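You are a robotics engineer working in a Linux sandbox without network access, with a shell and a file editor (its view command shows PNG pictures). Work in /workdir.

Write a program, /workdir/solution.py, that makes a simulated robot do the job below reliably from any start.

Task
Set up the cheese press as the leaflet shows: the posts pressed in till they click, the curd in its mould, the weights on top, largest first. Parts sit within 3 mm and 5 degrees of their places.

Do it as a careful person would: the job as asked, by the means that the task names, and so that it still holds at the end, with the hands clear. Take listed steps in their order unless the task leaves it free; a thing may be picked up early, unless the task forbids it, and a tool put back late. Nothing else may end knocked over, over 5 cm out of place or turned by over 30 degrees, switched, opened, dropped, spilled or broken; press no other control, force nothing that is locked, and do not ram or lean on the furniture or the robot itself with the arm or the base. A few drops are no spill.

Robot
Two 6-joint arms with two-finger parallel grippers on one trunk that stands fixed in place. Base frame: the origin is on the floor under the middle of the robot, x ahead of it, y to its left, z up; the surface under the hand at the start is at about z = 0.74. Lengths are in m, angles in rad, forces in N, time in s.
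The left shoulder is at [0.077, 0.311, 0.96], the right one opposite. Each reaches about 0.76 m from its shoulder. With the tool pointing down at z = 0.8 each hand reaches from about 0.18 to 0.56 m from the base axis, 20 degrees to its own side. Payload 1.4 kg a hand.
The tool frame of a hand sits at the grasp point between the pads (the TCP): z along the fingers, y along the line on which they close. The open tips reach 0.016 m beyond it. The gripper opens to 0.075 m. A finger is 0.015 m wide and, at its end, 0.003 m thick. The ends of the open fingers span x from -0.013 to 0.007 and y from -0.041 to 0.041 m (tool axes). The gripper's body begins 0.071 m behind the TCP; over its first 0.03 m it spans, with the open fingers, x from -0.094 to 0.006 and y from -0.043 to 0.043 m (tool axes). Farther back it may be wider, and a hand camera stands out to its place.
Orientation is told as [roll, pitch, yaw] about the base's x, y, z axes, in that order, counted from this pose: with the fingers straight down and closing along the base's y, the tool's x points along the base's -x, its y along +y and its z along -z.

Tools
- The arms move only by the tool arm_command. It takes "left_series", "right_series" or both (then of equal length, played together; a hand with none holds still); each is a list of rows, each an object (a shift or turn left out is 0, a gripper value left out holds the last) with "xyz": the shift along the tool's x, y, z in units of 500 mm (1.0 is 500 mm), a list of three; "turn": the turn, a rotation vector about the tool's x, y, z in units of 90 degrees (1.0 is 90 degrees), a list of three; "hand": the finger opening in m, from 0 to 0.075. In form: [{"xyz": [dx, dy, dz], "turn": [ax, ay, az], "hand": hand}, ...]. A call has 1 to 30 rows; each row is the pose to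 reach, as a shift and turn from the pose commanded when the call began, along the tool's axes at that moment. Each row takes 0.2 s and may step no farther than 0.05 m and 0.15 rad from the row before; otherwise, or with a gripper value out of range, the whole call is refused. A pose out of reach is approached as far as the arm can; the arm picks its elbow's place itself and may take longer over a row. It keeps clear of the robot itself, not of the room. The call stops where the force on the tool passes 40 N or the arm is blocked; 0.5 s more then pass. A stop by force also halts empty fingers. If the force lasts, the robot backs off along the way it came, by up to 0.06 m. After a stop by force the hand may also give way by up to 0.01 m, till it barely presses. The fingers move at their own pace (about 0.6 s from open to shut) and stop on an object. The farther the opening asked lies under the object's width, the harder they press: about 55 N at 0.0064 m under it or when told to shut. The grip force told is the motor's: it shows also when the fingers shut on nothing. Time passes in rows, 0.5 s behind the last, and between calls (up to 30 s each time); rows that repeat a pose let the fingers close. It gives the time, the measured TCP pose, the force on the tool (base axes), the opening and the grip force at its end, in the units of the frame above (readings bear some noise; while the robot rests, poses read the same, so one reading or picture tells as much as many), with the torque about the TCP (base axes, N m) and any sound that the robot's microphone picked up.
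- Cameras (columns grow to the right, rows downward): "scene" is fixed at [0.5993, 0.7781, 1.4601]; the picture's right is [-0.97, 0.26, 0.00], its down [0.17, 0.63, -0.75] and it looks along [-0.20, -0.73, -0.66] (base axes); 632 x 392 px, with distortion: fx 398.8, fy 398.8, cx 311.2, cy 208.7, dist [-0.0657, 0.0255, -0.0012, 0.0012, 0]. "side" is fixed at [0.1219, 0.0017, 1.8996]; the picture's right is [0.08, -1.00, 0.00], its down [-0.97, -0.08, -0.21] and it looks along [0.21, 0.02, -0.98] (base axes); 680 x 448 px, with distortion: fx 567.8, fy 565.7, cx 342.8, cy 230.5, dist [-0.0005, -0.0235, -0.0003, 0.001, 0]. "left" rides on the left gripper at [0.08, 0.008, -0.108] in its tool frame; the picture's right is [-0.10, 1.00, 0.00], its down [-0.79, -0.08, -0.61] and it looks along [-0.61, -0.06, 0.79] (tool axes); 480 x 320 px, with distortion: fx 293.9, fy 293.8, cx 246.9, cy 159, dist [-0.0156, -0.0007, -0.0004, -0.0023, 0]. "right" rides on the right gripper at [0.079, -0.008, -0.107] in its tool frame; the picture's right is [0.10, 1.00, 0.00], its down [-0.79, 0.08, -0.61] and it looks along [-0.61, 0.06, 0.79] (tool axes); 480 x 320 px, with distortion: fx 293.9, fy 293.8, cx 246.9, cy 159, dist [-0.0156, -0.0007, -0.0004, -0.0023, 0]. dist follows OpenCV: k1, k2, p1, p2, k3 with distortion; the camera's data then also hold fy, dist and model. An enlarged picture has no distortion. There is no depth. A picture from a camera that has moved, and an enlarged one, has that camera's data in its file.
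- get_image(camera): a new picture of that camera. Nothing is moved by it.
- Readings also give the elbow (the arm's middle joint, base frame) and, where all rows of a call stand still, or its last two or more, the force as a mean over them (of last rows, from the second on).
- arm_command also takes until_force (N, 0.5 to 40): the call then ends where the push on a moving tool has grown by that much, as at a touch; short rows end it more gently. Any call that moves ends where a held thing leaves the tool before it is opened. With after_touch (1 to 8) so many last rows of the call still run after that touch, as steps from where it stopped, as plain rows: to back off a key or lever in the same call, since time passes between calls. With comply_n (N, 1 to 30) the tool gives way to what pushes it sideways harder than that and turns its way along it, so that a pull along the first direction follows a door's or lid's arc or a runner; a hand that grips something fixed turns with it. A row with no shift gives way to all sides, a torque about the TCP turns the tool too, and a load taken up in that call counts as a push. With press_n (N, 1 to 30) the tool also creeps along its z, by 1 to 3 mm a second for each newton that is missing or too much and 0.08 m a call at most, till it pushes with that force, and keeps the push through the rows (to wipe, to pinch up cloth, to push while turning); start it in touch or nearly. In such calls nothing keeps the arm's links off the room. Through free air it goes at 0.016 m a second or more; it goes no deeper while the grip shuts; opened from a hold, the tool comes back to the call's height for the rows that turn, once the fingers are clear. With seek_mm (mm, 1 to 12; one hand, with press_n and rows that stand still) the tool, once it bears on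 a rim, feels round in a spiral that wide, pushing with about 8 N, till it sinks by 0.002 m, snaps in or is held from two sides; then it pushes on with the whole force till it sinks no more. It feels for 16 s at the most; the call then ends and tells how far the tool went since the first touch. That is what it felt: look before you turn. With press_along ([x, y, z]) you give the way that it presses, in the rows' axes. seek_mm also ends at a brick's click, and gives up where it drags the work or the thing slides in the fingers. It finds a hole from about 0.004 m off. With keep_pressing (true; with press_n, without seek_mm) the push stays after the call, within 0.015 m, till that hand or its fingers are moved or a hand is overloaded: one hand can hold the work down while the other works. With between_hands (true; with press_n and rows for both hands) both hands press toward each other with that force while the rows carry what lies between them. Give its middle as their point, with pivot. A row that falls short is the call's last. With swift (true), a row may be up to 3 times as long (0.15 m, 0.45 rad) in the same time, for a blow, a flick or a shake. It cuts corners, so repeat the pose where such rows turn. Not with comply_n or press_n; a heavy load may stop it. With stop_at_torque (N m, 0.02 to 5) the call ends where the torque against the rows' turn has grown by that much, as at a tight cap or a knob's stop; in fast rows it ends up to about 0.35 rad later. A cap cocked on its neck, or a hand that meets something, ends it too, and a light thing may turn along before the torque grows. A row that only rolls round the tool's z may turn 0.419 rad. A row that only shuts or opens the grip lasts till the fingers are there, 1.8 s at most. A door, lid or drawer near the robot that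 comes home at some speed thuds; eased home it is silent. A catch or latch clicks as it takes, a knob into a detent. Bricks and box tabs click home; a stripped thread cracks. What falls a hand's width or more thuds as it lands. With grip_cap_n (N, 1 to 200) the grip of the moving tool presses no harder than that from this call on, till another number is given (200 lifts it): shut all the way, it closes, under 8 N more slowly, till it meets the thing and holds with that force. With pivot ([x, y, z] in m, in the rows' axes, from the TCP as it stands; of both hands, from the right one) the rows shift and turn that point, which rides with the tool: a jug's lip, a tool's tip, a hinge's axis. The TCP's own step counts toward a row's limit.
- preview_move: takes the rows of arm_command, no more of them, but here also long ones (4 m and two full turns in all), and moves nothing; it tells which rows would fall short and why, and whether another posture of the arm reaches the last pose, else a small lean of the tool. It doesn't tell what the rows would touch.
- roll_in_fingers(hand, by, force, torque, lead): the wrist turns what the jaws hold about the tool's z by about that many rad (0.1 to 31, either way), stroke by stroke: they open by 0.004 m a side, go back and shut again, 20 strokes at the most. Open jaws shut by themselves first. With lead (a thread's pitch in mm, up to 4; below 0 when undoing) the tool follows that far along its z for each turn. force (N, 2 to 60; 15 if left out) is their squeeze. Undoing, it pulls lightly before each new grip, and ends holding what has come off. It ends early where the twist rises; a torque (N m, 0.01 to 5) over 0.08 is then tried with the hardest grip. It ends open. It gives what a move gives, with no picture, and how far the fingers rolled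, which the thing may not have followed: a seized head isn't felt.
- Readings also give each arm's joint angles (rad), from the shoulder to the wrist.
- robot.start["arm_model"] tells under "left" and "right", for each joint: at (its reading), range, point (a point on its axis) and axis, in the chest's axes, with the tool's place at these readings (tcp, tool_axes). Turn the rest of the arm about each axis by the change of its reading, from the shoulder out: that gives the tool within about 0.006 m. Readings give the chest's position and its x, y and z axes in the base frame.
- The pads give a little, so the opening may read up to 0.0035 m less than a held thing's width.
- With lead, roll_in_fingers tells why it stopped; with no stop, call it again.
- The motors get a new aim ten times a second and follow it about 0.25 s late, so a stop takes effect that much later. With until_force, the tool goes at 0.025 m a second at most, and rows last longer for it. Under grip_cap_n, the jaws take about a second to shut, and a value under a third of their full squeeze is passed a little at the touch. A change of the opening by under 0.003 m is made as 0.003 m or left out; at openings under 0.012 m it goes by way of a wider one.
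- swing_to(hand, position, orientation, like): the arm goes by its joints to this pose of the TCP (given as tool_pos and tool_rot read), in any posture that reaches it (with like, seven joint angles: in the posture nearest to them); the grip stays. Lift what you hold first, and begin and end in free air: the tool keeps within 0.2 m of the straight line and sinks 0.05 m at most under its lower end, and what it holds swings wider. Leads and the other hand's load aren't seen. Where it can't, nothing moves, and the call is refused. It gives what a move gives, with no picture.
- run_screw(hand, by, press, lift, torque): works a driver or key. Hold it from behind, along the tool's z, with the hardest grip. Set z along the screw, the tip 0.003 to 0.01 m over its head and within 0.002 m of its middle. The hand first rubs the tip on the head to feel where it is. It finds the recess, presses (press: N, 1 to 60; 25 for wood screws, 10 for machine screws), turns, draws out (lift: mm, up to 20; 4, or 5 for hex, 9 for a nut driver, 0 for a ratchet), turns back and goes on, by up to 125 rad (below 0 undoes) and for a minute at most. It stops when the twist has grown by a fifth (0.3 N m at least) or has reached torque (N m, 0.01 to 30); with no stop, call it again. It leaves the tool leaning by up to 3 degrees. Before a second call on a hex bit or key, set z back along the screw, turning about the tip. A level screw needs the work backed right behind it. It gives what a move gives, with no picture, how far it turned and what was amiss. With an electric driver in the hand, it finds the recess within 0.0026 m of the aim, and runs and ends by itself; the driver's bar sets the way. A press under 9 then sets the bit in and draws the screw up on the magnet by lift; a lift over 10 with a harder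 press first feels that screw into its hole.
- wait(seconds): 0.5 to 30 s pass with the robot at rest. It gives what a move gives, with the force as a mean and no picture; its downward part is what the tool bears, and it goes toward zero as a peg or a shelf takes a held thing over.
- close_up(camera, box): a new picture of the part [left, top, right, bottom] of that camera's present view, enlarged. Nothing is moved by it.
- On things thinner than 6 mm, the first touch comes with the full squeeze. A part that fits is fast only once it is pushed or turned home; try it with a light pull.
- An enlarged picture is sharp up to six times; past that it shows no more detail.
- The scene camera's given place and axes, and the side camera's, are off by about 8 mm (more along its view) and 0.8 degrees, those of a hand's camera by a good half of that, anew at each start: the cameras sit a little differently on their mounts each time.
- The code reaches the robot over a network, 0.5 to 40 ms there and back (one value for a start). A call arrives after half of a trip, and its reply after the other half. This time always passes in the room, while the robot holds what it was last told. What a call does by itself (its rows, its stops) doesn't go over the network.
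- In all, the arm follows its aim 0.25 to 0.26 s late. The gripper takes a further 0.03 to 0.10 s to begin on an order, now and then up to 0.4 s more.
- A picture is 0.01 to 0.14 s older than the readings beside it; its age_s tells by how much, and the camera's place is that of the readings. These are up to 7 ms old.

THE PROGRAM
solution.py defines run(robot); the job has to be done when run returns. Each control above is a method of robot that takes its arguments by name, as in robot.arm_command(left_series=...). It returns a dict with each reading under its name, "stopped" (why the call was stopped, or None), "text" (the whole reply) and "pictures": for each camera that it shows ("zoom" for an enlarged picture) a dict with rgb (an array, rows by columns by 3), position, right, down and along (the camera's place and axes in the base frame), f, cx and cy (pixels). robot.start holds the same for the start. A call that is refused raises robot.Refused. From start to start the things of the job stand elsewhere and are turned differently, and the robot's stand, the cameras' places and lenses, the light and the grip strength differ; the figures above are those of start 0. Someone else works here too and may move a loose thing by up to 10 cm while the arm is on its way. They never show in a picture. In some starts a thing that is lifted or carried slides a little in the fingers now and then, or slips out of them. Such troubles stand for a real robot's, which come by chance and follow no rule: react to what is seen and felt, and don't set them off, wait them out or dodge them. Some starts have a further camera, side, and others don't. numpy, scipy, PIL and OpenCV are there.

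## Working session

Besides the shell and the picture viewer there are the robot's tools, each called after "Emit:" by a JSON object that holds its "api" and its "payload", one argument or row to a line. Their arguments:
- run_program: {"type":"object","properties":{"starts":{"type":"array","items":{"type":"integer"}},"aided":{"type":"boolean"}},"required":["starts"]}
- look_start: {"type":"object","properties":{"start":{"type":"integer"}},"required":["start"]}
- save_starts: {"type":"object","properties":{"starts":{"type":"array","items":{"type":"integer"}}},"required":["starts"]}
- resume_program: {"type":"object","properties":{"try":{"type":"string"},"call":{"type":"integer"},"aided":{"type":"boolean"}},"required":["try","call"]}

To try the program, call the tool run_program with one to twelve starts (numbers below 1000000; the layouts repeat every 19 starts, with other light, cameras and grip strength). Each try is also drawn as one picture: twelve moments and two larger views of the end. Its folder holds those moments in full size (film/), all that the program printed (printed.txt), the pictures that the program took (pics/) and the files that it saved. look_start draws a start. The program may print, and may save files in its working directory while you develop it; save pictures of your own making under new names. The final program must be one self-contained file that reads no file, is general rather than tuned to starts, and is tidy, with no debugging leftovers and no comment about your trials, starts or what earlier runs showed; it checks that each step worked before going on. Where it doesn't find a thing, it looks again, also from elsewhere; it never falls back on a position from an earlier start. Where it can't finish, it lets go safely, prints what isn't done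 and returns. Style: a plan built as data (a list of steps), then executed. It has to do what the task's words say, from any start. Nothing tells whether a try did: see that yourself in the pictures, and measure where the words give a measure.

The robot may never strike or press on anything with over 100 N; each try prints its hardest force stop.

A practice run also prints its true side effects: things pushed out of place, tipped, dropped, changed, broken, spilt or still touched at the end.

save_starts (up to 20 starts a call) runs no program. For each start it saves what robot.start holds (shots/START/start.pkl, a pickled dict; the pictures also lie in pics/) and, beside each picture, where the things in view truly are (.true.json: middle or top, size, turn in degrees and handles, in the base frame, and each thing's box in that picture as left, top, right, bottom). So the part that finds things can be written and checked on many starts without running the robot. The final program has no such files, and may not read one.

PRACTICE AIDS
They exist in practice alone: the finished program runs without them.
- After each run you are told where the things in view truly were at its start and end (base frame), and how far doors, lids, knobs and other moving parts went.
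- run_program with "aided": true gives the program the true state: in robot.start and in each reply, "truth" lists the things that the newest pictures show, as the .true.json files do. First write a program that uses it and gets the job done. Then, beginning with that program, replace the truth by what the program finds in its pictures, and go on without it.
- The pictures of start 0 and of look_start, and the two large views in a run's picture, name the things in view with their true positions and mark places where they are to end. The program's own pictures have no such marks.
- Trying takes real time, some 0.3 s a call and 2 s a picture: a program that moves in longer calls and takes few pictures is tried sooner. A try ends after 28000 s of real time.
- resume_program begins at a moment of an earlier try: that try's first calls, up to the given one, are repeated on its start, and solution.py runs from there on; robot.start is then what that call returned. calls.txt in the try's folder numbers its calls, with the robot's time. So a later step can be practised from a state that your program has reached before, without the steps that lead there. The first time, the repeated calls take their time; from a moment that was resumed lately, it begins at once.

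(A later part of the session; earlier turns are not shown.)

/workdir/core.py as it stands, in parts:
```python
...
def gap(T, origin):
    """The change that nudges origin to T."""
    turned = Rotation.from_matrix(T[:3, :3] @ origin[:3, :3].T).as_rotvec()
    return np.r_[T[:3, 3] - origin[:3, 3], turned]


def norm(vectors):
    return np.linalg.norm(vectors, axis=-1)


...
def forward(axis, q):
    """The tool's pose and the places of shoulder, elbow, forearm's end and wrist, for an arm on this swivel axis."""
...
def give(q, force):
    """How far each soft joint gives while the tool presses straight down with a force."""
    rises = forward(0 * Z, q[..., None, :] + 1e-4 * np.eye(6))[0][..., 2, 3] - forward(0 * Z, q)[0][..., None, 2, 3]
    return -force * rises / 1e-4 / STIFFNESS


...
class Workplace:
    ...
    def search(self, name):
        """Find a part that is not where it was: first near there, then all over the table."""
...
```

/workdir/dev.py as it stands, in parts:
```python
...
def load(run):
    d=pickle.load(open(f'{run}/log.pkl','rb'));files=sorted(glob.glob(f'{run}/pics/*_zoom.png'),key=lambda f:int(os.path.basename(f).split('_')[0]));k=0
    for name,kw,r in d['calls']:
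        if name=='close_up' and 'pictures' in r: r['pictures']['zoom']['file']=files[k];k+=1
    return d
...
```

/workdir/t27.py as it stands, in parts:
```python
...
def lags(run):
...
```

```bash
cd /workdir; cat src/i_plan.py; cat src/d_kinematics.py
```

```text
# ---------------------------------------------------------------- room to move

FLOOR = Thing(box((-200, 1200), (-1000, 1000), (700, BOARD / MM)), np.eye(4))
MAST = (-0.075, 0)
FAR = 0.06
LEVERS = np.array([1, 1, 1, 0.12, 0.12, 0.12])  # from a shift and a turn to the way that the hand sweeps


def clearance(centres, radii, obstacles):
    """For each set of balls: how near it comes to the obstacles, up to FAR."""
    gaps = np.full(centres.shape[:-1], FAR)
    radii = np.broadcast_to(radii, gaps.shape)
    for thing in obstacles:
        close = norm(centres - thing.middle) - radii < thing.shape.size + FAR
        if close.any():
            distances = thing.shape.distance(apply(inv(thing.pose), centres[close]))
            gaps[close] = np.minimum(gaps[close], distances - radii[close])
    return gaps.min(-1)


def limbs(arm, tools):
    """Coarse balls round the upper arm, the forearm, the wrist and the hand: their centres and radii."""
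    chain = forward(arm.axis, arm.joints_for(tools))[1]
    shares = np.linspace(0, 1, 6)[:, None]
    links = [chain[..., [i], :] * (1 - shares) + chain[..., [i + 1], :] * shares for i in (0, 1)]
    hand = np.array([(-44, 0, -166, 45), (-44, 0, -100, 65), (-25, 0, -35, 55), (80, 0, -114, 30)]) * MM
    return np.concatenate(links + [apply(tools, hand[:, :3])], -2), np.r_[[0.055] * 6, [0.045] * 6, hand[:, 3]]


def elbow_room(arm, tools, other=None, other_tool=None):
    """For each pose: how near the hand comes to its own upper arm, and the arm to the mast and the other arm."""
    centres, radii = limbs(arm, tools)
    parts = apply(tools, np.array([(86, 0, -114), (0, 0, 0), (-20, 0, -86)]) * MM)
    room = (norm(parts[..., None, :] - centres[..., None, :6, :]) - 0.075).min((-1, -2))
    room = np.minimum(room, (norm(centres[..., :2] - MAST) - radii - 0.05).min(-1))
    if other:
        theirs, their_radii = limbs(other, other.tool if other_tool is None else other_tool)
        between = norm(centres[..., None, :] - theirs) - radii[:, None] - their_radii
        room = np.minimum(room, between.min((-1, -2)) - 0.012)
    return room


def hand_room(tools, opening, obstacles, touched=()):
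    """For each pose: the room round the hand. The fingertips may come close to the things that are touched."""
    balls = hand_balls(round(opening / MM))
    centres, closer = apply(tools, balls[:, :3]), np.interp(balls[:, 2], (-0.075, -0.03), (0, 9 * MM))
    return np.minimum(clearance(centres, balls[:, 3], obstacles), clearance(centres, balls[:, 3] - closer, touched))


def load_room(arm, tools, obstacles):
    """For each pose: the room round an arm's hand as it is now, and round what it holds."""
    obstacles = [thing for thing in obstacles if thing is not arm.held]
    room = hand_room(tools, arm.opening, obstacles)
    if arm.held:
        room = np.minimum(room, clearance(apply(tools @ arm.grip, arm.held.shape.skin), 0, obstacles))
    return room


def above(arm, T, level):
    """A pose raised to a level, and drawn toward the shoulder as far as the arm needs."""
    inward = np.r_[arm.axis[:2] - T[:2, 3], 0] / norm(arm.axis[:2] - T[:2, 3])
    tools = pose(np.outer(np.arange(0, 0.15, 0.01), inward)) @ raised(T, max(level - T[2, 3], 0))
    return tools[(arm.leeway(tools) > 0.03).argmax()]


def path_to(arm, goal, obstacles, other, wanted=0.03):
    """The poses to go through so that the arm and what it holds come to a goal with room to spare, if any."""
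    def room(tools):
        free = np.minimum(load_room(arm, tools, obstacles), elbow_room(arm, tools, other) + 0.01)
        return np.where(arm.leeway(tools) > -0.01, free, -1)

    def shortfall(route):
        stops = [start] + route
        tools = np.vstack([arm.between(a, b, np.linspace(0, 1, 3 + int(norm(gap(a, b) * LEVERS) / 0.02)))
                           for a, b in zip(stops, stops[1:])])
        needed = np.min([own + 0.15 * norm(tools[:, :3, 3] - T[:3, 3]) for T, own in zip((start, goal), ends)], axis=0)
        return (np.minimum(needed - 2 * MM, wanted) - room(tools)).max()

    def routes():
        yield [goal]
        levels = np.arange(min(start[2, 3], goal[2, 3]) + 0.03, 1.12, 0.03)
        for level in levels:
            yield [above(arm, T, level) for T in (start, goal) if T[2, 3] < level] + [goal]
        for level, share, radius in itertools.product(levels[::2], (0.5, 0.25, 0.75), (0.3, 0.22, 0.38)):
            bearing = arm.bearing(start[:3, 3]) * (1 - share) + arm.bearing(goal[:3, 3]) * share
            via = arm.station(radius, arm.outward * bearing / DEG, 0, 15, level)
            yield [above(arm, start, level), via, above(arm, goal, level), goal]

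    start = arm.tool
    ends = room(np.array([start, goal]))
    best = np.inf, None
    for route in routes():
        best = min(best, (shortfall(route), route), key=by_score)
        if best[0] <= 0:
            break
    return best[1] if best[0] < 0.6 * wanted else None


def vantages(arm, target, distance, heading, tilt, obstacles, other, other_tool=None):
    """Free poses from which a camera has a target in view, those nearest to the one asked for first."""
    farther, turned, tilted = (grid.ravel() for grid in np.meshgrid(
        np.arange(-0.06, 0.15, 0.02), np.arange(-90, 91, 15) * DEG, np.arange(-30, 36, 5) * DEG))
    tools = arm.viewpoint(target, distance + farther, heading + turned, tilt + tilted)
    tools = tools[np.argsort(np.hypot(farther / 0.03, np.hypot(turned / (25 * DEG), tilted / (10 * DEG))))]
    tools = tools[arm.leeway(tools) > 0.06]
    if len(tools):
        tools = tools[(hand_room(tools, OPEN, obstacles) > 0.035) & (elbow_room(arm, tools) > 0.025)
                      & (elbow_room(arm, tools, other, other_tool) > 0.025)]
    return tools


def in_view(arm, tools, points, blocks):
    """For each pose: the share of some points that the blocks do not hide from the hand's camera."""
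    blocks, every = [(thing, 2 * MM) for thing in blocks], np.ones(len(points), bool)
    return np.array([unhidden(points, apply(tool, arm.mount[:3, 3]), blocks, every).mean() for tool in tools])


# ---------------------------------------------------------------- grasps

@dataclass
class Hold:
    """How a part is taken, in millimetres: the point at a depth along the tool's z lies at one of the heights
    on the part and at one of the offsets from its axis."""
    width: float
    opening: float
    force: float
    depth: float
    heights: tuple
    offsets: tuple = (0,)
    uneven: bool = False  # its outline does not tell how it is tilted

    @property
    def release(self):
        return min(self.width + 12, 75)

    @property
    def play(self):
        """How far the part may be from where it is thought to be in the fingers."""
        return spread((2, 0.7, 2), 0.03 if self.uneven else (1.5, 2, 1.5))

    def tools(self, tilts):
        """The tool's poses in the part's frame."""
        choices = list(itertools.product(tilts, self.heights, self.offsets))
        axes = pointing(0.0, np.array([tilt for tilt, _, _ in choices]))
        anchors = np.array([(0, offset, height) for _, height, offset in choices])
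        return pose((anchors - self.depth * axes[..., 2]) * MM, axes)


HOLDS = {DISH: Hold(2.5, 17, 30, 10, (17,), (-46.2, 46.2)), MOULD: Hold(59, 75, 14, 2, (44,)),
         CURD: Hold(50, 68, 1.5, 9, (29,), uneven=True),
         FOLLOWER: Hold(16, 32, 25, 9, (20,)), PUSHER: Hold(40, 58, 25, 7, (24,)),
         POST: Hold(14, 32, 200, 0, (80, 95, 110)), PLATE: Hold(14, 36, 200, 0, (60, 75)),
         LARGE: Hold(58, 75, 200, 6, (18,)), MIDDLE: Hold(50, 70, 200, 6, (18,)), SMALL: Hold(42, 62, 200, 6, (18,))}
SPINS = pose(axes=about(Z, np.arange(48) * np.pi / 24))


def rate(arm, frame, tools, rises, opening, obstacles, touched):
    """How good it is, up to 1, to hold a part at a frame by each of the tool's poses under each spin,
    and to move up from there by each of the rises."""
    poses = np.array([raised(frame, rise) @ SPINS @ tools[:, None] for rise in rises])
    obstacles = [thing for thing in obstacles if thing not in touched]
    scores = np.minimum(arm.leeway(poses).min(0) / 0.2, 1)
    for level in poses:
        kept = scores > 0
        if kept.any():
            room = np.minimum(hand_room(level[kept], opening, obstacles, touched), elbow_room(arm, level[kept]))
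            scores[kept] = np.minimum(scores[kept], room / 0.012)
    return scores - 0.04 * np.abs(arm.joints_for(poses[0])[..., 4:]).sum(-1)


@dataclass
class Site:
    """Where a part is to be let go, from how high it comes down there, and what it is set on or in."""
    pose: np.ndarray
    rise: float
    hosts: list
    aligned: bool = False  # it fits only as the pose is turned, or half a turn from that

    def rate(self, arm, part, tools, obstacles):
        """The scores of the tool's poses under each spin."""
        others = [thing for thing in obstacles if thing is not part]
        touched = [thing for thing in self.hosts if thing is not part] + [Thing(part.shape, self.pose)]
        return rate(arm, self.pose, tools, (0, self.rise), HOLDS[part.shape].release * MM, others, touched)

    def outlook(self, arm, part, tools, obstacles):
        """The best score here that each of the tool's poses allows, for each spin at which the part is taken."""
        scores = self.rate(arm, part, tools, obstacles)
        if self.aligned:
            return np.maximum(scores, np.roll(scores, len(SPINS) // 2, axis=1))
        return scores.max(1, keepdims=True)


@dataclass
class Shove:
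    """A push straight down on a part where it stands among its hosts."""
    force: float
    hosts: list

    def outlook(self, arm, part, tools, obstacles):
        """How freely the joints can be led for the push. The robot keeps even its commands clear of its body."""
        joints = arm.joints_for(part.pose @ SPINS @ tools[:, None])
        led = joints + give(joints, self.force)
        room = hand_room(forward(arm.axis, led)[0], HOLDS[part.shape].width * MM, [PLATFORM])
        return np.minimum(0.5 + np.minimum(leeway(led) / 0.3, room / 0.03), 1) - 0.3 * norm(led - joints)


@dataclass
class Grasp:
    score: float
    arm: Arm
    tool: np.ndarray  # in the part's frame


def plan_grasp(arm, part, site, obstacles):
    """The best way for an arm to take a part and to set it on a site, or to shove it."""
    hold = HOLDS[part.shape]
    tools = hold.tools(np.arange(-50, 71, 5) * DEG)
    taking = rate(arm, part.pose, tools, (0, 0.025, 0.055), hold.opening * MM, obstacles, {FLOOR, part, *site.hosts})
    setting = site.outlook(arm, part, tools, obstacles)
    awkward = 0.15 * np.abs(np.arcsin(tools[:, 0, 2]) - 12 * DEG) + 3 * np.maximum(tools[:, 2, 3] - 0.08, 0)
    scores = np.minimum(taking, setting) + 0.1 * (taking + setting - 2) - awkward[:, None]
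    choice, spin = np.unravel_index(scores.argmax(), scores.shape)
    return Grasp(scores.max(), arm, SPINS[spin] @ tools[choice])


def plan_spin(arm, site, obstacles):
    """The best spin, on a site, of the part that an arm holds. Being in reach counts most."""
    tool = inv(arm.grip)
    scores = site.rate(arm, arm.held, tool[None], obstacles)[0] + 10 * (arm.leeway(site.pose @ SPINS @ tool) > 0.03)
    choices = (0, len(SPINS) // 2) if site.aligned else range(len(SPINS))
    return SPINS[max(choices, key=scores.__getitem__)]


# ---------------------------------------------------------------- kinematics
# Joint angles: swivel, shoulder, elbow, wrist pitch, wrist yaw, roll.

SHOULDER_OFFSET, UPPER_ARM, FOREARM, WRIST_LINK = 0.02, 0.264, 0.25224, 0.074
FOREARM_BEND = 0.24017
WRIST_TO_TCP = np.array([0.044, 0, 0.1663])
FINGERS_DOWN = np.diag([-1.0, 1, -1])
JOINT_RANGE = np.array([(-2.5, 2.5), (-1.53, 2.05), (0.45, 3.05), (-1.535, 1.535), (-1.535, 1.535), (-2.059, 2.059)])
STIFFNESS = np.array([80, 75, 68, 12, 12, 12])  # N m / rad


def forward(axis, q):
    """The tool's pose and the places of shoulder, elbow, forearm's end and wrist, for an arm on this swivel axis."""
    swivel, shoulder, elbow, wrist, yaw, roll = np.moveaxis(q, -1, 0)
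    pitch = shoulder + elbow + wrist - np.pi
    outward = np.stack([np.cos(swivel), np.sin(swivel), 0 * swivel], -1)
    chain = [axis + SHOULDER_OFFSET * outward]
    for length, angle in ((UPPER_ARM, shoulder), (FOREARM, shoulder + elbow - FOREARM_BEND), (-WRIST_LINK, pitch)):
        chain.append(chain[-1] + length * (np.sin(angle)[..., None] * outward + np.cos(angle)[..., None] * Z))
    axes = about(Z, swivel) @ about(Y, pitch) @ about(X, yaw) @ about(Z, roll) @ FINGERS_DOWN
    return pose(chain[-1] + axes @ WRIST_TO_TCP, axes), np.stack(chain, -2)


def backward(axis, T):
    """The joint angles for a pose of the tool. The elbow is straight where the pose is too far."""
    wrist = T[..., :3, 3] - T[..., :3, :3] @ WRIST_TO_TCP - axis
    swivel = np.arctan2(wrist[..., 1], wrist[..., 0])
    M = about(Z, -swivel) @ T[..., :3, :3] @ FINGERS_DOWN
    pitch = np.arctan2(M[..., 0, 2], M[..., 2, 2])
    out = norm(wrist[..., :2]) - SHOULDER_OFFSET + WRIST_LINK * np.sin(pitch)
    up = wrist[..., 2] + WRIST_LINK * np.cos(pitch)
    bend = np.arccos(np.clip((out ** 2 + up ** 2 - UPPER_ARM ** 2 - FOREARM ** 2) / (2 * UPPER_ARM * FOREARM), -1, 1))
    shoulder = np.arctan2(out, up) - np.arctan2(FOREARM * np.sin(bend), UPPER_ARM + FOREARM * np.cos(bend))
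    elbow = bend + FOREARM_BEND
    return np.stack([swivel, shoulder, elbow, pitch + np.pi - shoulder - elbow,
                     -np.arcsin(np.clip(M[..., 1, 2], -1, 1)), np.arctan2(M[..., 1, 0], M[..., 1, 1])], -1)


def give(q, force):
    """How far each soft joint gives while the tool presses straight down with a force."""
    rises = forward(0 * Z, q[..., None, :] + 1e-4 * np.eye(6))[0][..., 2, 3] - forward(0 * Z, q)[0][..., None, 2, 3]
    return -force * rises / 1e-4 / STIFFNESS


def leeway(q):
    """How far the joint nearest to a limit is from it; below zero where one is past it.
    A nearly straight elbow counts as nearer, as it has little reach left to give."""
    return np.minimum((q - JOINT_RANGE[:, 0]) * [1, 1, 0.4, 1, 1, 1], JOINT_RANGE[:, 1] - q).min(-1)


def pointing(heading, tilt):
    """The tool's axes with the fingers tilted from straight down toward a heading."""
    return about(Z, heading) @ about(Y, -tilt) @ FINGERS_DOWN


def sagged(q, errors):
    """The true joint angles at these readings; errors holds six offsets and the wrist's give under the hand."""
    pitch = q[..., 1:4].sum(-1) - np.pi
    return q + errors[:6] - np.multiply.outer(np.sin(pitch) * errors[6], np.eye(6)[3])
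```

```bash
cd /workdir; cat t27.py; OMP_NUM_THREADS=1 python t27.py 028_start134 574 600; grep -n "large\|trouble\|settled" runs/028_start134/notes.txt | sed -n 1,200p | tail -50 | cut -c1-200
```

```text
"""joint lags (aim - reading) after long moves"""
import pickle,sys,glob,numpy as np,re
from core import *
np.set_printoptions(precision=3,suppress=True,linewidth=200)
def lags(run):
    d=pickle.load(open(run+'/log.pkl','rb'));out=[]
    ax={s:np.array(d['start']['chest position'])+[.06,.3*m,0] for s,m in (('left',1),('right',-1))}
    def q(r,s):
        m=1 if s=='left' else -1;sw,sh,_,el,wr,ya,ro=r[s+'_joint angles'];return np.array([-m*sw,sh,el,wr,m*(ya-np.pi/2),m*ro])
    aim={s:forward(ax[s],q(d['start'],s))[0] for s in ax};last={s:q(d['start'],s) for s in ax}
    for i,(n,kw,r) in enumerate(d['calls']):
        if n=='swing_to' and 'refused' not in r: s=kw['hand'];aim[s]=forward(ax[s],q(r,s))[0]
        if n!='arm_command' or 'refused' in r: continue
        s='left' if 'left_series' in kw else 'right';row=kw[s+'_series'][-1]
        aim[s]=aim[s]@pose(np.array(row.get('xyz',[0,0,0]))*.5,turn(np.array(row.get('turn',[0.,0,0]))*np.pi/2))
        if r['stopped'] or any('out of reach' in k for k in r): aim[s]=forward(ax[s],q(r,s))[0]
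        Q=q(r,s);out.append(dict(i=i+1,s=s,n=len(kw[s+'_series']),q=Q,lag=backward(ax[s],aim[s])-Q,xyz=gap(aim[s],forward(ax[s],Q)[0])[:3],w=r[s+'_gripper_width'],f=r[s+'_finger_force'],way=Q-last[s]));last[s]=Q
    return out
if __name__=='__main__':
    for e in lags('runs/'+sys.argv[1]):
        if int(sys.argv[2])<=e['i']<=int(sys.argv[3]): print(e['i'],e['s'][0],e['n'],e['q'],e['lag'],(e['xyz']*1e3).round(1))
575 r 30 [ 0.96   0.218  1.464  1.358 -0.181  1.009] [ 0.004 -0.013 -0.014  0.007 -0.038  0.006] [ 4.2 -2.2 10.3]
576 r 12 [ 1.316  0.452  1.26   1.293 -0.303  1.698] [ 0.005 -0.02  -0.008 -0.01  -0.047  0.005] [ 5.2  1.3 15.4]
577 l 23 [ 0.093 -0.056  1.937  1.457 -0.99  -1.758] [ 0.004  0.001 -0.005  0.017 -0.007 -0.024] [-0.7 -0.1  2.1]
580 r 3 [ 1.323  0.452  1.316  1.232 -0.333  1.7  ] [ 0.002 -0.01  -0.002 -0.013 -0.032  0.002] [4.2 1.6 8.4]
581 r 3 [ 1.319  0.454  1.321  1.218 -0.349  1.702] [ 0.002 -0.006 -0.012 -0.017 -0.036  0.007] [ 5.5  4.5 10.5]
582 r 3 [ 1.319  0.475  1.311  1.208 -0.352  1.709] [ 0.001 -0.022 -0.013 -0.012 -0.042  0.003] [ 6.   2.5 17.6]
583 r 3 [ 1.318  0.475  1.307  1.213 -0.356  1.709] [ 0.002 -0.033 -0.013 -0.014 -0.044  0.002] [ 5.9  2.1 22.3]
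584 l 4 [ 0.094 -0.054  1.936  1.47  -0.993 -1.777] [ 0.003 -0.001 -0.004  0.004 -0.004 -0.005] [0.5 0.3 1.6]
585 r 7 [ 1.314  0.522  1.042  1.468 -0.319  1.712] [ 0.001 -0.018 -0.018 -0.002 -0.037  0.002] [ 5.   0.  15.9]
586 l 23 [ 0.583  0.031  1.815  1.358 -0.044  0.003] [ 0.004  0.004 -0.007  0.     0.003 -0.   ] [0.5 2.2 0.4]
587 r 30 [-0.525 -0.017  1.831  1.251 -0.059  0.108] [-0.001 -0.015 -0.011  0.017 -0.001 -0.   ] [-2.   0.6  6.2]
588 r 3 [-0.637 -0.045  1.878  1.241 -0.047  0.009] [-0.004 -0.02  -0.007  0.015  0.006 -0.002] [-1.7  1.3  6.4]
589 l 17 [-0.473 -0.396  2.253  1.045 -0.236 -0.581] [-0.004 -0.007  0.005 -0.001 -0.001 -0.001] [-1.3 -0.3 -0.2]
591 l 17 [ 0.571  0.031  1.799  1.361 -0.039  0.007] [ 0.01   0.007 -0.009  0.007  0.001 -0.002] [-0.7  2.5  0.7]
592 r 27 [ 0.826  0.565  1.133  1.367  0.299 -1.604] [ 0.001 -0.019 -0.007  0.002  0.048 -0.001] [-5.7  4.7 14. ]
593 l 19 [ 0.162 -0.616  2.173  1.333 -0.868 -1.194] [ 0.004  0.006 -0.005  0.011 -0.008 -0.015] [-0.2 -0.3  0.8]
596 r 3 [ 0.831  0.572  1.157  1.339  0.321 -1.611] [ 0.004 -0.003  0.004 -0.006  0.023 -0.001] [-4.   3.4  2.5]
597 r 3 [ 0.831  0.574  1.157  1.337  0.325 -1.613] [ 0.01  -0.005  0.001 -0.005  0.032 -0.005] [-6.8  5.7  5.1]
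598 r 3 [ 0.843  0.588  1.161  1.337  0.327 -1.621] [ 0.004 -0.021 -0.005 -0.005  0.04  -0.001] [-4.8  5.6 14.3]
599 l 4 [ 0.162 -0.611  2.173  1.339 -0.873 -1.206] [ 0.004  0.001 -0.005  0.005 -0.003 -0.003] [0.2 0.3 1.2]
600 r 6 [ 0.81   0.422  1.223  1.471  0.292 -1.59 ] [ 0.002 -0.025 -0.014  0.021  0.033  0.004] [-7.   0.4 15.3]
1:the base [278  75 758]/0 the rack [457 330 761]/1 post 1 [453 240 819]/1 post 2 [456 300 819]/1 post 3 [460 360 819]/1 post 4 [463 420 819]/1 the plate [ 438 -308  785]/0 the dish [269 274 760]/0 th
10:#110 settled [ 0.3  0.  -0.8]
12:#121 settled [-1.   0.6 -1.3]
24:#157 settled [-0.8  0.6 -0.1]
26:#162 settled [ 0.1 -0.2  0.1]
28:#167 settled [ 0.4 -0.2 -0.4]
42:#198 settled [-0.3  0.3 -0.7]
44:#209 settled [-0.2  0.6  1.2]
55:#243 settled [-1.3  0.4 -0.2]
57:#251 settled [ 0.6  0.1 -0.3]
69:#284 settled [ 0.5 -0.1  0.2]
71:#292 settled [-0.1  0.1 -1.1]
83:#323 settled [-0.1  0.3  0.4]
85:#329 settled [-0.1  0.4 -0.7]
87:#335 settled [-0.6  0.2 -0.6]
108:#391 settled [0.3 0.6 0.8]
127:#437 settled [0.1 0.4 0.2]
147:#483 settled [-0.2 -0.6  0.6]
168:#534 settled [0.5 0.1 0.7]
170:#544 settled [-0.4  0.1 -1.2]
172:#547 settled [-0.1 -0.3 -0.3]
177:#557 ===== Put the large weight
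185:#583 trouble the right hand is held back
188:#598 trouble the right hand is held back
191:#614 trouble the right hand is held back
194:#631 trouble the right hand is held back
197:#648 trouble the right hand is held back
200:#664 trouble the right hand is held back
203:#683 settled [ 0.3 -0.5  1.4]
205:#686 settled [-0.2  0.   0.2]
207:#689 settled [0.1 0.3 0.1]
209:#706 settled [-0.3 -0.3 -1.5]
211:#710 settled [ 0.1 -0.2  0.6]
223:#744 settled [ 0.2 -0.1  1.5]
225:#758 settled [-0.1 -0.1  0.6]
227:#761 settled [-0.  -0.5  1.3]
229:#765 settled [-0.2 -0.6 -0.1]
241:#796 settled [0.2 0.  0.8]
243:#806 settled [-0.2 -0.3  0.6]
245:#813 settled [-0.4 -0.   0.4]
```

```bash
cd /workdir; cat devlog.py | head -120; cat build.py
```

```text
import pickle as _pickle, time as _time, traceback as _tb
_L = open('notes.txt', 'w')
def _say(*a): print(*a, file=_L, flush=True)
np.set_printoptions(precision=1, suppress=True, linewidth=200)
class Logged:
    def __init__(s, robot):
        s._r = robot; s.start = robot.start; s.Refused = robot.Refused; s.calls = []
    def __getattr__(s, name):
        f = getattr(s._r, name)
        def call(**kw):
            try: r = f(**kw)
            except s.Refused as e:
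                s.calls.append((name, kw, {'refused': str(e)})); raise
            d = dict(r)
            if d.get('pictures'): d['pictures'] = {k: {a: b for a, b in p.items() if a != 'rgb'} for k, p in d['pictures'].items()}
            s.calls.append((name, kw, d))
            odd = {k: v for k, v in d.items() if name != 'close_up' and v and not k.startswith(('left_', 'right_', 'chest', 'text', 'pictures', 'truth')) and k != 't' and 'joints allow' not in k and 'so far' not in k}
            if odd: _say('   #%d' % len(s.calls), {k: str(v)[:110] for k, v in odd.items() if not k.startswith('stopped in')})
            return r
        return call
_K = np.array([1e3] * 3 + [57.3] * 3)
def _note(self, kind, *a):
    n = '#%d' % len(self.arms[0].robot.calls)
    if kind == 'spot': _say(n, 'spot q %.2f' % a[0], (a[2].middle - a[1].middle) * 1e3, 'lean %.1f z %.1f' % (lean(a[2].pose) / DEG, a[2].place[2] * 1e3))
    elif kind == 'closed': _say(n, 'closed %.1f mm %.1f N' % (a[0].opening * 1e3, a[0].reply[a[0].side + '_finger_force']))
    elif kind == 'grasp': _say(n, 'grasp', a[0].arm.side, 'score %.2f tilt %.0f h %.0f' % (a[0].score, np.degrees(np.arcsin(a[0].tool[2, 0])) * -1, a[0].tool[2, 3] * 1e3))
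    elif kind == 'grip':
        g = gap(a[2], a[0].grip) * _K
        if norm(g) > 4 or a[1] < 0.7: _say(n, 'grip q %.2f' % a[1], g, 'open %.1f' % (a[0].opening * 1e3))
    elif kind == 'measure':
        arm, step, m, things, views, hand = a; part = things[0]
        _say(n, 'meas' if arm.held else 'insp', ' '.join('%d/%d' % tuple(m.count(t, [v])) for t in things[:3] for v in views), 'hand', (gap(hand.pose, arm.tool) * _K)[:3],
             'off', (part.place - self.seat(step)[:3, 3]) * 1e3, 'lean %.1f' % (lean(part.pose) / DEG))
    elif kind == 'settled': _say(n, 'settled', a[0][:3] * 1e3)
    elif kind == 'down': _say(n, kind, (apply(a[0].tool, a[0].grip[:3, 3]) - self.seat(a[1])[:3, 3]) * 1e3, 'F', np.array(a[0].reply[a[0].side + '_force']))
    elif kind == 'step': _say(n, '=====', type(a[0]).__name__, a[0].part)
    elif kind == 'learnt':
        _say(' '.join('%s %s/%.0f' % (k, (t.middle * 1e3).round().astype(int), lean(t.pose) / DEG) for k, t in self.things.items()))
    else: _say(n, kind, *[x for x in a if isinstance(x, (str, float, int, np.ndarray))])
Workplace.note = _note
_run = run
def run(robot):
    r = Logged(robot); t = _time.time(); c = _time.process_time()
    try: _run(r)
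    except Exception: print('CRASH', _tb.format_exc()[-200:]); _say(_tb.format_exc())
    finally:
        print('calls', len(r.calls), 'real', round(_time.time() - t), 'cpu', round(_time.process_time() - c))
        _pickle.dump({'start': r.start, 'calls': r.calls}, open('log.pkl', 'wb'))
import glob,sys
parts=sorted(glob.glob('/workdir/src/[a-y]_*.py'))
text=''.join(open(p).read() for p in parts)
open('/workdir/core.py','w').write(text.rstrip()+'\n')
for extra in sys.argv[1:]: text+='\n\n'+open(extra).read()
open('/workdir/solution.py','w').write(text.rstrip()+'\n')
```

```bash
cd /workdir; cat > t28.py <<'E'
import glob,numpy as np,re
from t27 import *
rows=[]
for run in sorted(glob.glob('runs/028_*')+glob.glob('runs/027_*')):
    try: L=lags(run)
    except Exception as e: print(run,e);continue
    marks=[(int(m.group(1)),m.group(2)) for m in (re.match(r'#(\d+) ===== (.*)',l) for l in open(run+'/notes.txt')) if m]
    for e in L:
        st=[n for i,n in marks if i<=e['i']]
        e['step']=re.sub(r' \d','',st[-1]) if st else 'learn';e['run']=run;rows.append(e)
import pickle;pickle.dump(rows,open('/tmp/lags.pkl','wb'))
for step in dict.fromkeys(e['step'] for e in rows):
  for held in (0,1):
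    E=[e for e in rows if e['step']==step and (e['f']>1)==held and e['n']>=10 and np.abs(e['way']).max()>.2]
    if len(E)<5: continue
    G=np.array([give(e['q'],-1.) for e in E]);Lg=np.array([e['lag'] for e in E]);xyz=np.array([e['xyz'] for e in E])*1e3
    w=[(G[:,j]@Lg[:,j])/(G[:,j]@G[:,j]) for j in (1,2,3,4)]
    print('%-24s %d n=%3d'%(step,held,len(E)),'w',np.round(w,1),'z',np.percentile(xyz[:,2],[0,10,50,90,100]).round(0),'xy',np.percentile(norm(xyz[:,:2]),[50,90,100]).round(0))
E
OMP_NUM_THREADS=1 python t28.py
```

```text
runs/027_start93 [Errno 2] No such file or directory: 'runs/027_start93/log.pkl'
learn                    0 n=226 w [-0.5  0.2  0.4  0.9] z [-3. -1. -0.  1.  2.] xy [1. 3. 4.]
Put the dish             0 n= 58 w [-0.1 -0.2  0.4  0.4] z [-4. -2. -0.  2.  3.] xy [1. 2. 6.]
Put the dish             1 n= 14 w [-0.4  0.3  1.4  0.8] z [-2. -2. -0.  2.  2.] xy [1. 3. 4.]
Put the mould            0 n= 32 w [ 0.4 -0.2  0.5  0.7] z [-2. -1.  1.  2.  3.] xy [2. 3. 4.]
Put the mould            1 n= 12 w [-0.7 -0.7  1.4  0.6] z [-3. -3. -2. -1. -1.] xy [2. 2. 2.]
Put the curd             0 n= 47 w [-0.6  0.   0.6  0.3] z [-5. -4. -0.  2.  4.] xy [1. 3. 3.]
Put the curd             1 n= 14 w [-0.1 -0.5  1.6 -1. ] z [-2. -2. -1.  1.  2.] xy [1. 3. 3.]
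Put the follower         0 n= 37 w [ 0.4 -0.3  0.4  0.3] z [-2. -1.  0.  2.  3.] xy [2. 3. 5.]
Put the follower         1 n= 12 w [-0.7 -0.8 -0.4 -0.1] z [-4. -4. -3. -1.  1.] xy [1. 2. 2.]
Put the pusher           0 n= 37 w [-0.5 -0.3  0.6  0.6] z [-5. -3. -0.  1.  4.] xy [1. 3. 4.]
Put the pusher           1 n= 12 w [-0.9  0.1  0.5 -0.6] z [-4. -3. -2.  0.  1.] xy [2. 3. 3.]
Put post                 0 n=139 w [-0.5 -0.2  0.5  0.9] z [-7. -3. -0.  1.  3.] xy [2. 3. 5.]
Put post                 1 n= 64 w [-0.5 -0.   1.4 -8.2] z [-25.  -2.  -0.   2.  28.] xy [ 2.  4. 81.]
Press post               0 n= 66 w [-0.2 -0.5  0.4 -0.3] z [-7. -3. -0.  2.  3.] xy [1. 3. 4.]
Put the plate            0 n= 31 w [ 0.2 -0.5  0.5  0.5] z [-4. -2.  0.  1.  3.] xy [2. 3. 4.]
Put the plate            1 n= 12 w [3.2 1.7 3.8 4. ] z [ 4.  6. 11. 17. 19.] xy [3. 7. 8.]
Put the large weight     0 n= 86 w [-0.6  0.2  0.2  1.1] z [-4. -2.  0.  1.  3.] xy [1. 3. 4.]
Put the large weight     1 n= 40 w [3.8 3.  5.3 6.2] z [ 2.  3. 14. 19. 26.] xy [ 6.  9. 16.]
Put the middle weight    0 n= 39 w [-0.2 -0.5  0.5  0.3] z [-3. -2. -0.  1.  2.] xy [1. 2. 4.]
Put the middle weight    1 n= 13 w [2.9 3.2 4.9 4.7] z [ 6.  8. 11. 21. 27.] xy [ 7.  8. 10.]
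Put the small weight     0 n= 53 w [ 0.2 -0.6  0.4  0.4] z [-5. -3.  0.  2.  3.] xy [1. 2. 4.]
Put the small weight     1 n= 10 w [ 2.3  0.7  3.3 -6.1] z [ 3.  5.  8. 15. 19.] xy [5. 8. 8.]
```

```bash
cd /workdir; cat src/h_calibrate.py; cat src/c_parts.py; grep -n "def slide" -A22 src/*.py | cut -d- -f3- 
```

```text
# ---------------------------------------------------------------- calibration

# How far off an arm's joints, its camera's mount and its stand are likely to be.
ARM_DOUBT = np.r_[np.array([0.3, 0.7, 0.8, 2.5, 2.5, 2.5, 0.3]) * DEG, spread(3.5, 0.35),
                  spread((10, 5, 3), (0.6, 0.9, 0.4))]


@dataclass
class Sighting:
    """Where a camera was seen to be: in the base's frame, or in the tool's frame if there are no joint angles."""
    arm: Arm
    joints: np.ndarray
    camera: np.ndarray
    whitening: np.ndarray


def whitening(information, slop):
    return np.linalg.cholesky(inv(4 * inv(information) + np.diag(slop ** 2))).T


def sight_base(arm, view, expected):
    """Measure a camera's pose against the base, which is looked for as expected and then by its holes."""
    guesses = hole_patterns(view, BASE.height, TABLE + BASE.height)[:5]
    if expected is not None:
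        guesses = [expected] + [T if T[:3, 0] @ expected[:3, 0] > 0 else T @ pose(axes=about(Z, np.pi)) for T in guesses]
    for guess, reach in itertools.product(guesses, (6 * MM, 14 * MM)):
        base = Thing(BASE, guess)
        base.pose = pose(slide(base, view, reach=2 * reach)) @ base.pose
        fit([base], [view], [loose(base, 15, 3)], [PLATFORM], reach)
        match = fit([base], [view], [Freedom([view], view.pose, spread(30, 5))], [PLATFORM], 1.5 * MM)
        camera = inv(base.pose) @ view.pose
        arm.locate(view)
        if match.quality(base) > 0.72 and match.count(base)[0] > 70:
            return Sighting(arm, view.joints, camera, whitening(match.information, spread(0.6, 0.08)))
    return None


def sight_fingers(arm, views):
    """Measure a camera's pose against its own open fingers, in a blend of views that blurs all else."""
    view = copy.copy(views[0])
    view.tones, view.pose, view.hand = np.mean([view.tones for view in views], axis=0), arm.mount, None
    fingers = Thing(OPEN_FINGERS, np.eye(4))
    view.pose = pose(-slide(fingers, view, reach=8 * MM)) @ view.pose
    match = fit([fingers], [view], [Freedom([view], view.pose, spread(10, 0.5))], reach=2 * MM)
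    if match.quality(fingers) < 0.6:
        return None
    return Sighting(arm, None, view.pose, whitening(match.information, spread(0.3, 0.05)))


def calibrate(arms, sightings):
    """Set the arms' joint errors and camera mounts so that they agree with the sightings; give the base's pose."""
    def adopt(values):
        for arm, own in zip(arms, values[3:].reshape(len(arms), -1)):
            arm.errors, arm.mount = own[:7], nudged(arm.told_mount, own[7:13])
            arm.stand = nudged(pose(arm.axis), own[13:]) @ pose(-arm.axis)
        return pose([*values[:2], TABLE], about(Z, values[2]))

    def misses(values):
        base, cameras = adopt(values), []
        for arm in arms:
            joints = np.reshape([s.joints for s in sightings if s.arm is arm and s.joints is not None], (-1, 6))
            tools = iter(inv(base) @ arm.tool_at(joints) if len(joints) else ())
            cameras += [(s, arm.mount if s.joints is None else next(tools) @ arm.mount) for s in sightings if s.arm is arm]
        offs = np.array([inv(s.camera) @ camera for s, camera in cameras])
        offs = np.c_[offs[:, :3, 3], Rotation.from_matrix(offs[:, :3, :3]).as_rotvec()]
        seen = np.array([s.whitening @ off for (s, _), off in zip(cameras, offs)])
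        return np.r_[(seen / (1 + (norm(seen)[:, None] / 6) ** 2) ** 0.25).ravel(), values[3:] / doubts[3:]]

    some = sightings[0]
    base = some.arm.tool_at(some.joints) @ some.arm.mount @ inv(some.camera)
    doubts = np.r_[0.01, 0.01, 0.03, np.tile(ARM_DOUBT, len(arms))]
    start = np.concatenate([[*base[:2, 3], np.arctan2(base[1, 0], base[0, 0])]]
                           + [np.r_[arm.errors, gap(arm.mount, arm.told_mount),
                                    gap(arm.stand @ pose(arm.axis), pose(arm.axis))] for arm in arms])
    return adopt(least_squares(misses, start, x_scale=doubts, ftol=1e-4, max_nfev=30).x)


# ---------------------------------------------------------------- the press and the hand

def bored(radius, height, bore):
    """A ring with chamfered edges."""
    return Lathe([(bore, 2), (10, 0), (radius - 0.8, 0), (radius, 0.8), (radius, height - 0.8),
                  (radius - 0.8, height), (10, height), (bore, height - 2), (bore, 2)], creases=(5, 7))


TABLE, BOARD = 0.74, 0.749
HOLES = [(x, y) for x in (-82, 82) for y in (-52, 52)]
RACK_HOLES = [(0, y) for y in (-90, -30, 30, 90)]

BASE = Slab(210, 150, 35, [(0, 0, 49)] + [(x, y, 6.7) for x, y in HOLES])
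DISH = Lathe([(0, 0), (46.5, 0), (47.5, 1), (47.5, 22), (45, 22), (45, 4), (34.5, 4), (34.5, 10), (32.4, 10),
              (30.25, 4), (0, 4)], creases=(3, 4, 7, 8))
MOULD = Lathe([(0, 0), (29.5, 0), (29.5, 56), (27.9, 56), (27.9, 2), (0, 2)], creases=(2, 3))
CURD = Lathe([(0, 0), (22.5, 0), (24.5, 4), (25, 12), (25, 25), (24.5, 33), (22.5, 37), (0, 37)], creases=(6,))
FOLLOWER = Lathe([(0, 0), (25.5, 0), (25.5, 8), (8, 8), (8, 23), (6, 27), (0, 27)], creases=(2, 5))
PUSHER = bored(20, 32, 8.7)
POST = Lathe([(0, 0), (5, 0), (6.3, 3), (6.3, 24.9), (7, 25), (7, 127), (5.8, 134), (3.5, 139), (0, 139)],
             creases=(4, 7))
PEG = Lathe([(0, 0), (7, 0), (7, 78), (4.5, 86), (0, 86)], creases=(3,))
PLATE = Group((Slab(200, 140, 14, [(x, y, 8.5) for x, y in HOLES]), (0, 0, 0)), (PEG, (0, 0, 14)))
LARGE, MIDDLE, SMALL = (bored(radius, 26.3, 7.9) for radius in (29, 25, 21))
RACK = Slab(30, 220, 22)

# Colours as a picture's tones give them: green, log(red / green), log(blue / green); and how far each may be off.
BLACK = (135, 0, 0), (35, 0.05, 0.05)
COLOURS = {DISH: ((138, -0.23, 0.2), (40, 0.12, 0.08)), MOULD: ((192, 0, -0.025), (50, 0.05, 0.05)),
           CURD: ((235, 0.025, -0.135), (40, 0.05, 0.05)), FOLLOWER: ((245, 0, -0.01), (35, 0.05, 0.05)),
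           PUSHER: ((138, 0.125, -0.11), (30, 0.05, 0.06)), LARGE: BLACK, MIDDLE: BLACK, SMALL: BLACK}

PLATFORM = Thing(box((-100, 170), (-435, 435), (790, 855)), np.eye(4))


def leaflet_behind(x):
    """The room that the leaflet may take up, leaning back behind the things that reach out to x."""
    near = x / MM + 45
    side = (near, 740), (near + 135, 1010), (near + 400, 1010), (near + 400, 740)
    return Thing(Convex([(x, y, z) for y in (-300, 300) for x, z in side]), np.eye(4))


# A finger's cross-sections in the tool frame: z, the x of its far edge, its thickness. Its near face is at x = 7.
FINGER = [(16, -7, 2.3), (6, -13, 3.6), (-5, -22, 5.6), (-15, -31, 7.9), (-25, -41, 12.1), (-35, -51, 16.3),
          (-46, -64, 20), (-56, -90, 23), (-68, -92, 23)]

# The edges of the open fingers that their own camera sees against the room.
OPEN_FINGERS = Wire(*(line for side in (-1, 1) for line in (
    [(7, side * (37.5 + out), z) for z, out in ((12, 2.5), (8, 3.5), (2, 4.6), (-12, 7.1), (-19, 9.6), (-35, 16.3))],
    [(x, side * 37.5, z) for x, z in ((-6.4, 9), (-9.9, 5), (-14.6, 0), (-18.7, -6), (-27.7, -20))])))


@lru_cache(maxsize=None)
def hand_shape(opening_mm):
    pieces = [box((-94, 6), (-50, 50), (-101, -71)), box((-78, -10), (-32, 32), (-200, -101)),
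              box((-10, 60), (-8, 8), (-124, -114))]
    for side, (first, last) in itertools.product((-1, 1), ((0, 3), (2, 6), (5, 9))):
        pieces.append(Convex([(x, side * (opening_mm / 2 + out), z) for z, far, thickness in FINGER[first:last]
                              for x, out in ((7, 0), (7, thickness), (far, 0), (far, thickness))]))
    return Group(*((piece, (0, 0, 0)) for piece in pieces))


@lru_cache(maxsize=None)
def hand_balls(opening_mm):
    """Balls (x, y, z, radius) that fill the fingers, the gripper's body, the wrist and, last, the camera."""
    balls = []
    for side, (z, far, thickness) in itertools.product((-1, 1), FINGER):
        radius = thickness / 2
        for x in np.linspace(far + radius, 7 - radius, 2 + int((7 - far) / (thickness + 8))):
            balls.append((x, side * (opening_mm / 2 + radius), min(z, 16 - radius), radius))
    balls += [(x, y, -86, 15) for x in np.linspace(-79, -7, 5) for y in np.linspace(-36, 36, 5)]
    balls += [(-44, 0, z, 40) for z in (-125, -165)]
    balls += [(x, 0, -118, 10) for x in (5, 25, 45, 65)] + [(86, 0, -114, 22)]
    return np.array(balls) * MM


src/e_vision.py:162:def slide(thing, view, others=(), reach=15 * MM):
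    """The shift across a view, within reach, that lays a thing's outline best on the picture's edges."""
    points, pixels, normals = outline(thing, view, others)
    if len(points) < 10:
        return np.zeros(3)
    scale = view.scale(thing.middle)
    step = max(1.5, reach * scale / 14)
    steps = np.arange(-reach * scale // step, reach * scale // step + 1) * step
    shifts = np.stack(np.meshgrid(steps, steps), -1).reshape(-1, 2)
    smooth = cv2.GaussianBlur(view.tones, (0, 0), 0.6 * step)
    gx, gy = (view.sample(cv2.Sobel(smooth, -1, *order, scale=step / 16), pixels[:, None] + shifts)
              for order in ((1, 0), (0, 1)))
    nx, ny = normals.T[..., None, None]
    strength = np.maximum(norm(gx * nx + gy * ny) - 2 * norm(gx * ny - gy * nx), 0)
    score = (strength / (strength + 3)).mean(0) * (1 - 0.1 * (norm(shifts) / (reach * scale)) ** 2)
    return view.pose[:3, :2] @ shifts[score.argmax()] / scale


def along_axis(thing, views, others, offsets):
    """Of some shifts along a thing's own axis, the one that lays its outline best on the pictures' edges."""
    others = [other for other in others if other is not thing]

    def support(offset):
```

```bash
cd /workdir; cat > t29.py <<'E'
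import pickle,numpy as np
from core import *
np.set_printoptions(precision=1,suppress=True,linewidth=200)
rows=pickle.load(open('/tmp/lags.pkl','rb'))
W={'Put the plate':3.2,'Put the large weight':4.3,'Put the middle weight':3.4,'Put the small weight':2.4}
for step in dict.fromkeys(e['step'] for e in rows):
  for held in (0,1):
    E=[e for e in rows if e['step']==step and (e['f']>1)==held and 'start120' not in e['run']]
    if len(E)<5: continue
    w=W.get(step,0)*held
    S=np.array([gap(forward(0*Z,e['q']+e['lag'])[0],forward(0*Z,e['q']+give(e['q'],-w))[0])[:3] for e in E])*1e3
    print('%-24s %d n=%3d'%(step,held,len(E)),'z',np.percentile(S[:,2],[0,2,50,98,100]).round(0),'xy',np.percentile(norm(S[:,:2]),[50,98,100]).round(0),'all',np.percentile(norm(S),[50,90,98,100]).round(0))
E
OMP_NUM_THREADS=1 python t29.py; grep -h "grip q" runs/02[2-8]_*/notes.txt | awk '{print}' | python -c "
import sys,re,numpy as np
for l in sys.stdin:
    m=re.search(r'q ([\d.]+) \[(.*)\] open ([\d.]+)',l)
    g=np.array(m.group(2).split(),float)
    if np.linalg.norm(g)>9: print(m.group(1),g,m.group(3))
" | sort -k9 | head -50
```

```text
learn                    0 n=496 z [-3. -2.  0.  2.  3.] xy [1. 3. 4.] all [2. 3. 3. 4.]
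Put the dish             0 n=154 z [-4. -3. -1.  5.  6.] xy [1. 3. 6.] all [2. 4. 6. 6.]
Put the dish             1 n=196 z [-2. -2.  1.  6.  7.] xy [1. 4. 5.] all [2. 5. 7. 7.]
Put the mould            0 n=124 z [-5. -4. -0.  5.  7.] xy [1. 4. 4.] all [2. 5. 6. 7.]
Put the mould            1 n=189 z [-3. -3. -0.  7.  7.] xy [2. 4. 4.] all [2. 4. 7. 8.]
Put the curd             0 n=181 z [-5. -5. -1.  6.  6.] xy [1. 3. 4.] all [3. 5. 6. 7.]
Put the curd             1 n=244 z [-2. -2.  0.  9. 11.] xy [2. 4. 5.] all [ 2.  6. 10. 12.]
Put the follower         0 n=130 z [-4. -3. -0.  6.  7.] xy [2. 3. 5.] all [2. 4. 6. 7.]
Put the follower         1 n=229 z [-7. -5. -1.  4.  5.] xy [1. 4. 5.] all [2. 4. 5. 8.]
Put the pusher           0 n=132 z [-5. -4. -1.  5.  6.] xy [1. 3. 4.] all [2. 4. 6. 6.]
Put the pusher           1 n=218 z [-5. -4. -1.  5.  6.] xy [1. 3. 4.] all [2. 4. 6. 7.]
Put post                 0 n=530 z [-11.  -5.  -1.   6.   8.] xy [2. 4. 8.] all [ 3.  5.  6. 14.]
Put post                 1 n=881 z [-10.  -3.   1.   9.  11.] xy [2. 5. 8.] all [ 3.  7. 10. 13.]
Press post               0 n=337 z [-7. -5. -1.  3.  5.] xy [1. 3. 4.] all [3. 4. 5. 8.]
Press post               1 n=140 z [-4. -4. -2.  2.  3.] xy [1. 3. 3.] all [2. 4. 4. 5.]
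Put the plate            0 n=137 z [-6. -5. -1.  7.  9.] xy [2. 4. 5.] all [ 3.  6.  8. 10.]
Put the plate            1 n=237 z [-21. -13.  -2.   3.   5.] xy [ 1.  9. 14.] all [ 3.  6. 16. 25.]
Put the large weight     0 n=181 z [-4. -3.  0.  9. 15.] xy [ 2.  6. 10.] all [ 2.  4. 11. 18.]
Put the large weight     1 n=445 z [-19. -15.  -1.   5.   7.] xy [ 2. 10. 20.] all [ 3.  9. 16. 27.]
Put the middle weight    0 n=119 z [-4. -4. -0. 11. 13.] xy [1. 6. 8.] all [ 2.  4. 13. 14.]
Put the middle weight    1 n=291 z [-11.  -7.  -1.   4.   6.] xy [ 2.  6. 15.] all [ 3.  6.  9. 18.]
Put the small weight     0 n=157 z [-5. -4. -0.  5.  8.] xy [1. 4. 4.] all [2. 4. 6. 8.]
Put the small weight     1 n=244 z [-12. -10.  -2.   3.   4.] xy [ 2.  8. 12.] all [ 3.  7. 12. 16.]
0.64 [11.5 -0.5 -2.4  0.2  7.4 -0.1] 12.8
0.77 [18.8  0.1 14.  -0.1  0.1  0.2] 13.0
0.83 [-1.8 -0.8  8.3  0.4 -4.  -0.2] 12.7
0.84 [-10.4   1.1   2.2  -1.8  -7.4   0.5] 12.8
0.85 [-0.2  0.6 18.9 -0.3 -1.3  0.1] 12.9
0.78 [ 27.6   2.8 -42.6  -0.6  26.4   1.2] 12.2
0.79 [ 7.   0.5  8.5 -0.3  1.   0.2] 12.7
0.79 [ 5.1 -0.8 29.6  0.6 -2.4 -0.2] 12.8
0.81 [ 6.  -1.3  7.1  0.8  0.3 -0.6] 12.8
0.77 [ 5.   0.2  8.2 -0.2 -0.4  0.1] 12.9
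0.87 [ 5.4 -0.4  8.2  0.2 -1.1 -0.1] 13.0
0.70 [ 6.   0.2 -1.4 -0.2 10.7 -0.1] 37.6
0.85 [ -6.6  -0.5   1.1   0.5 -10.6   0.1] 37.6
0.75 [ -5.    0.2   7.1  -0.6 -19.4   0.4] 55.8
0.58 [ -2.8   0.3   0.1  -0.  -10.    0. ] 48.6
0.72 [ 2.8 -0.2 -0.9  0.  10.  -0. ] 48.6
```

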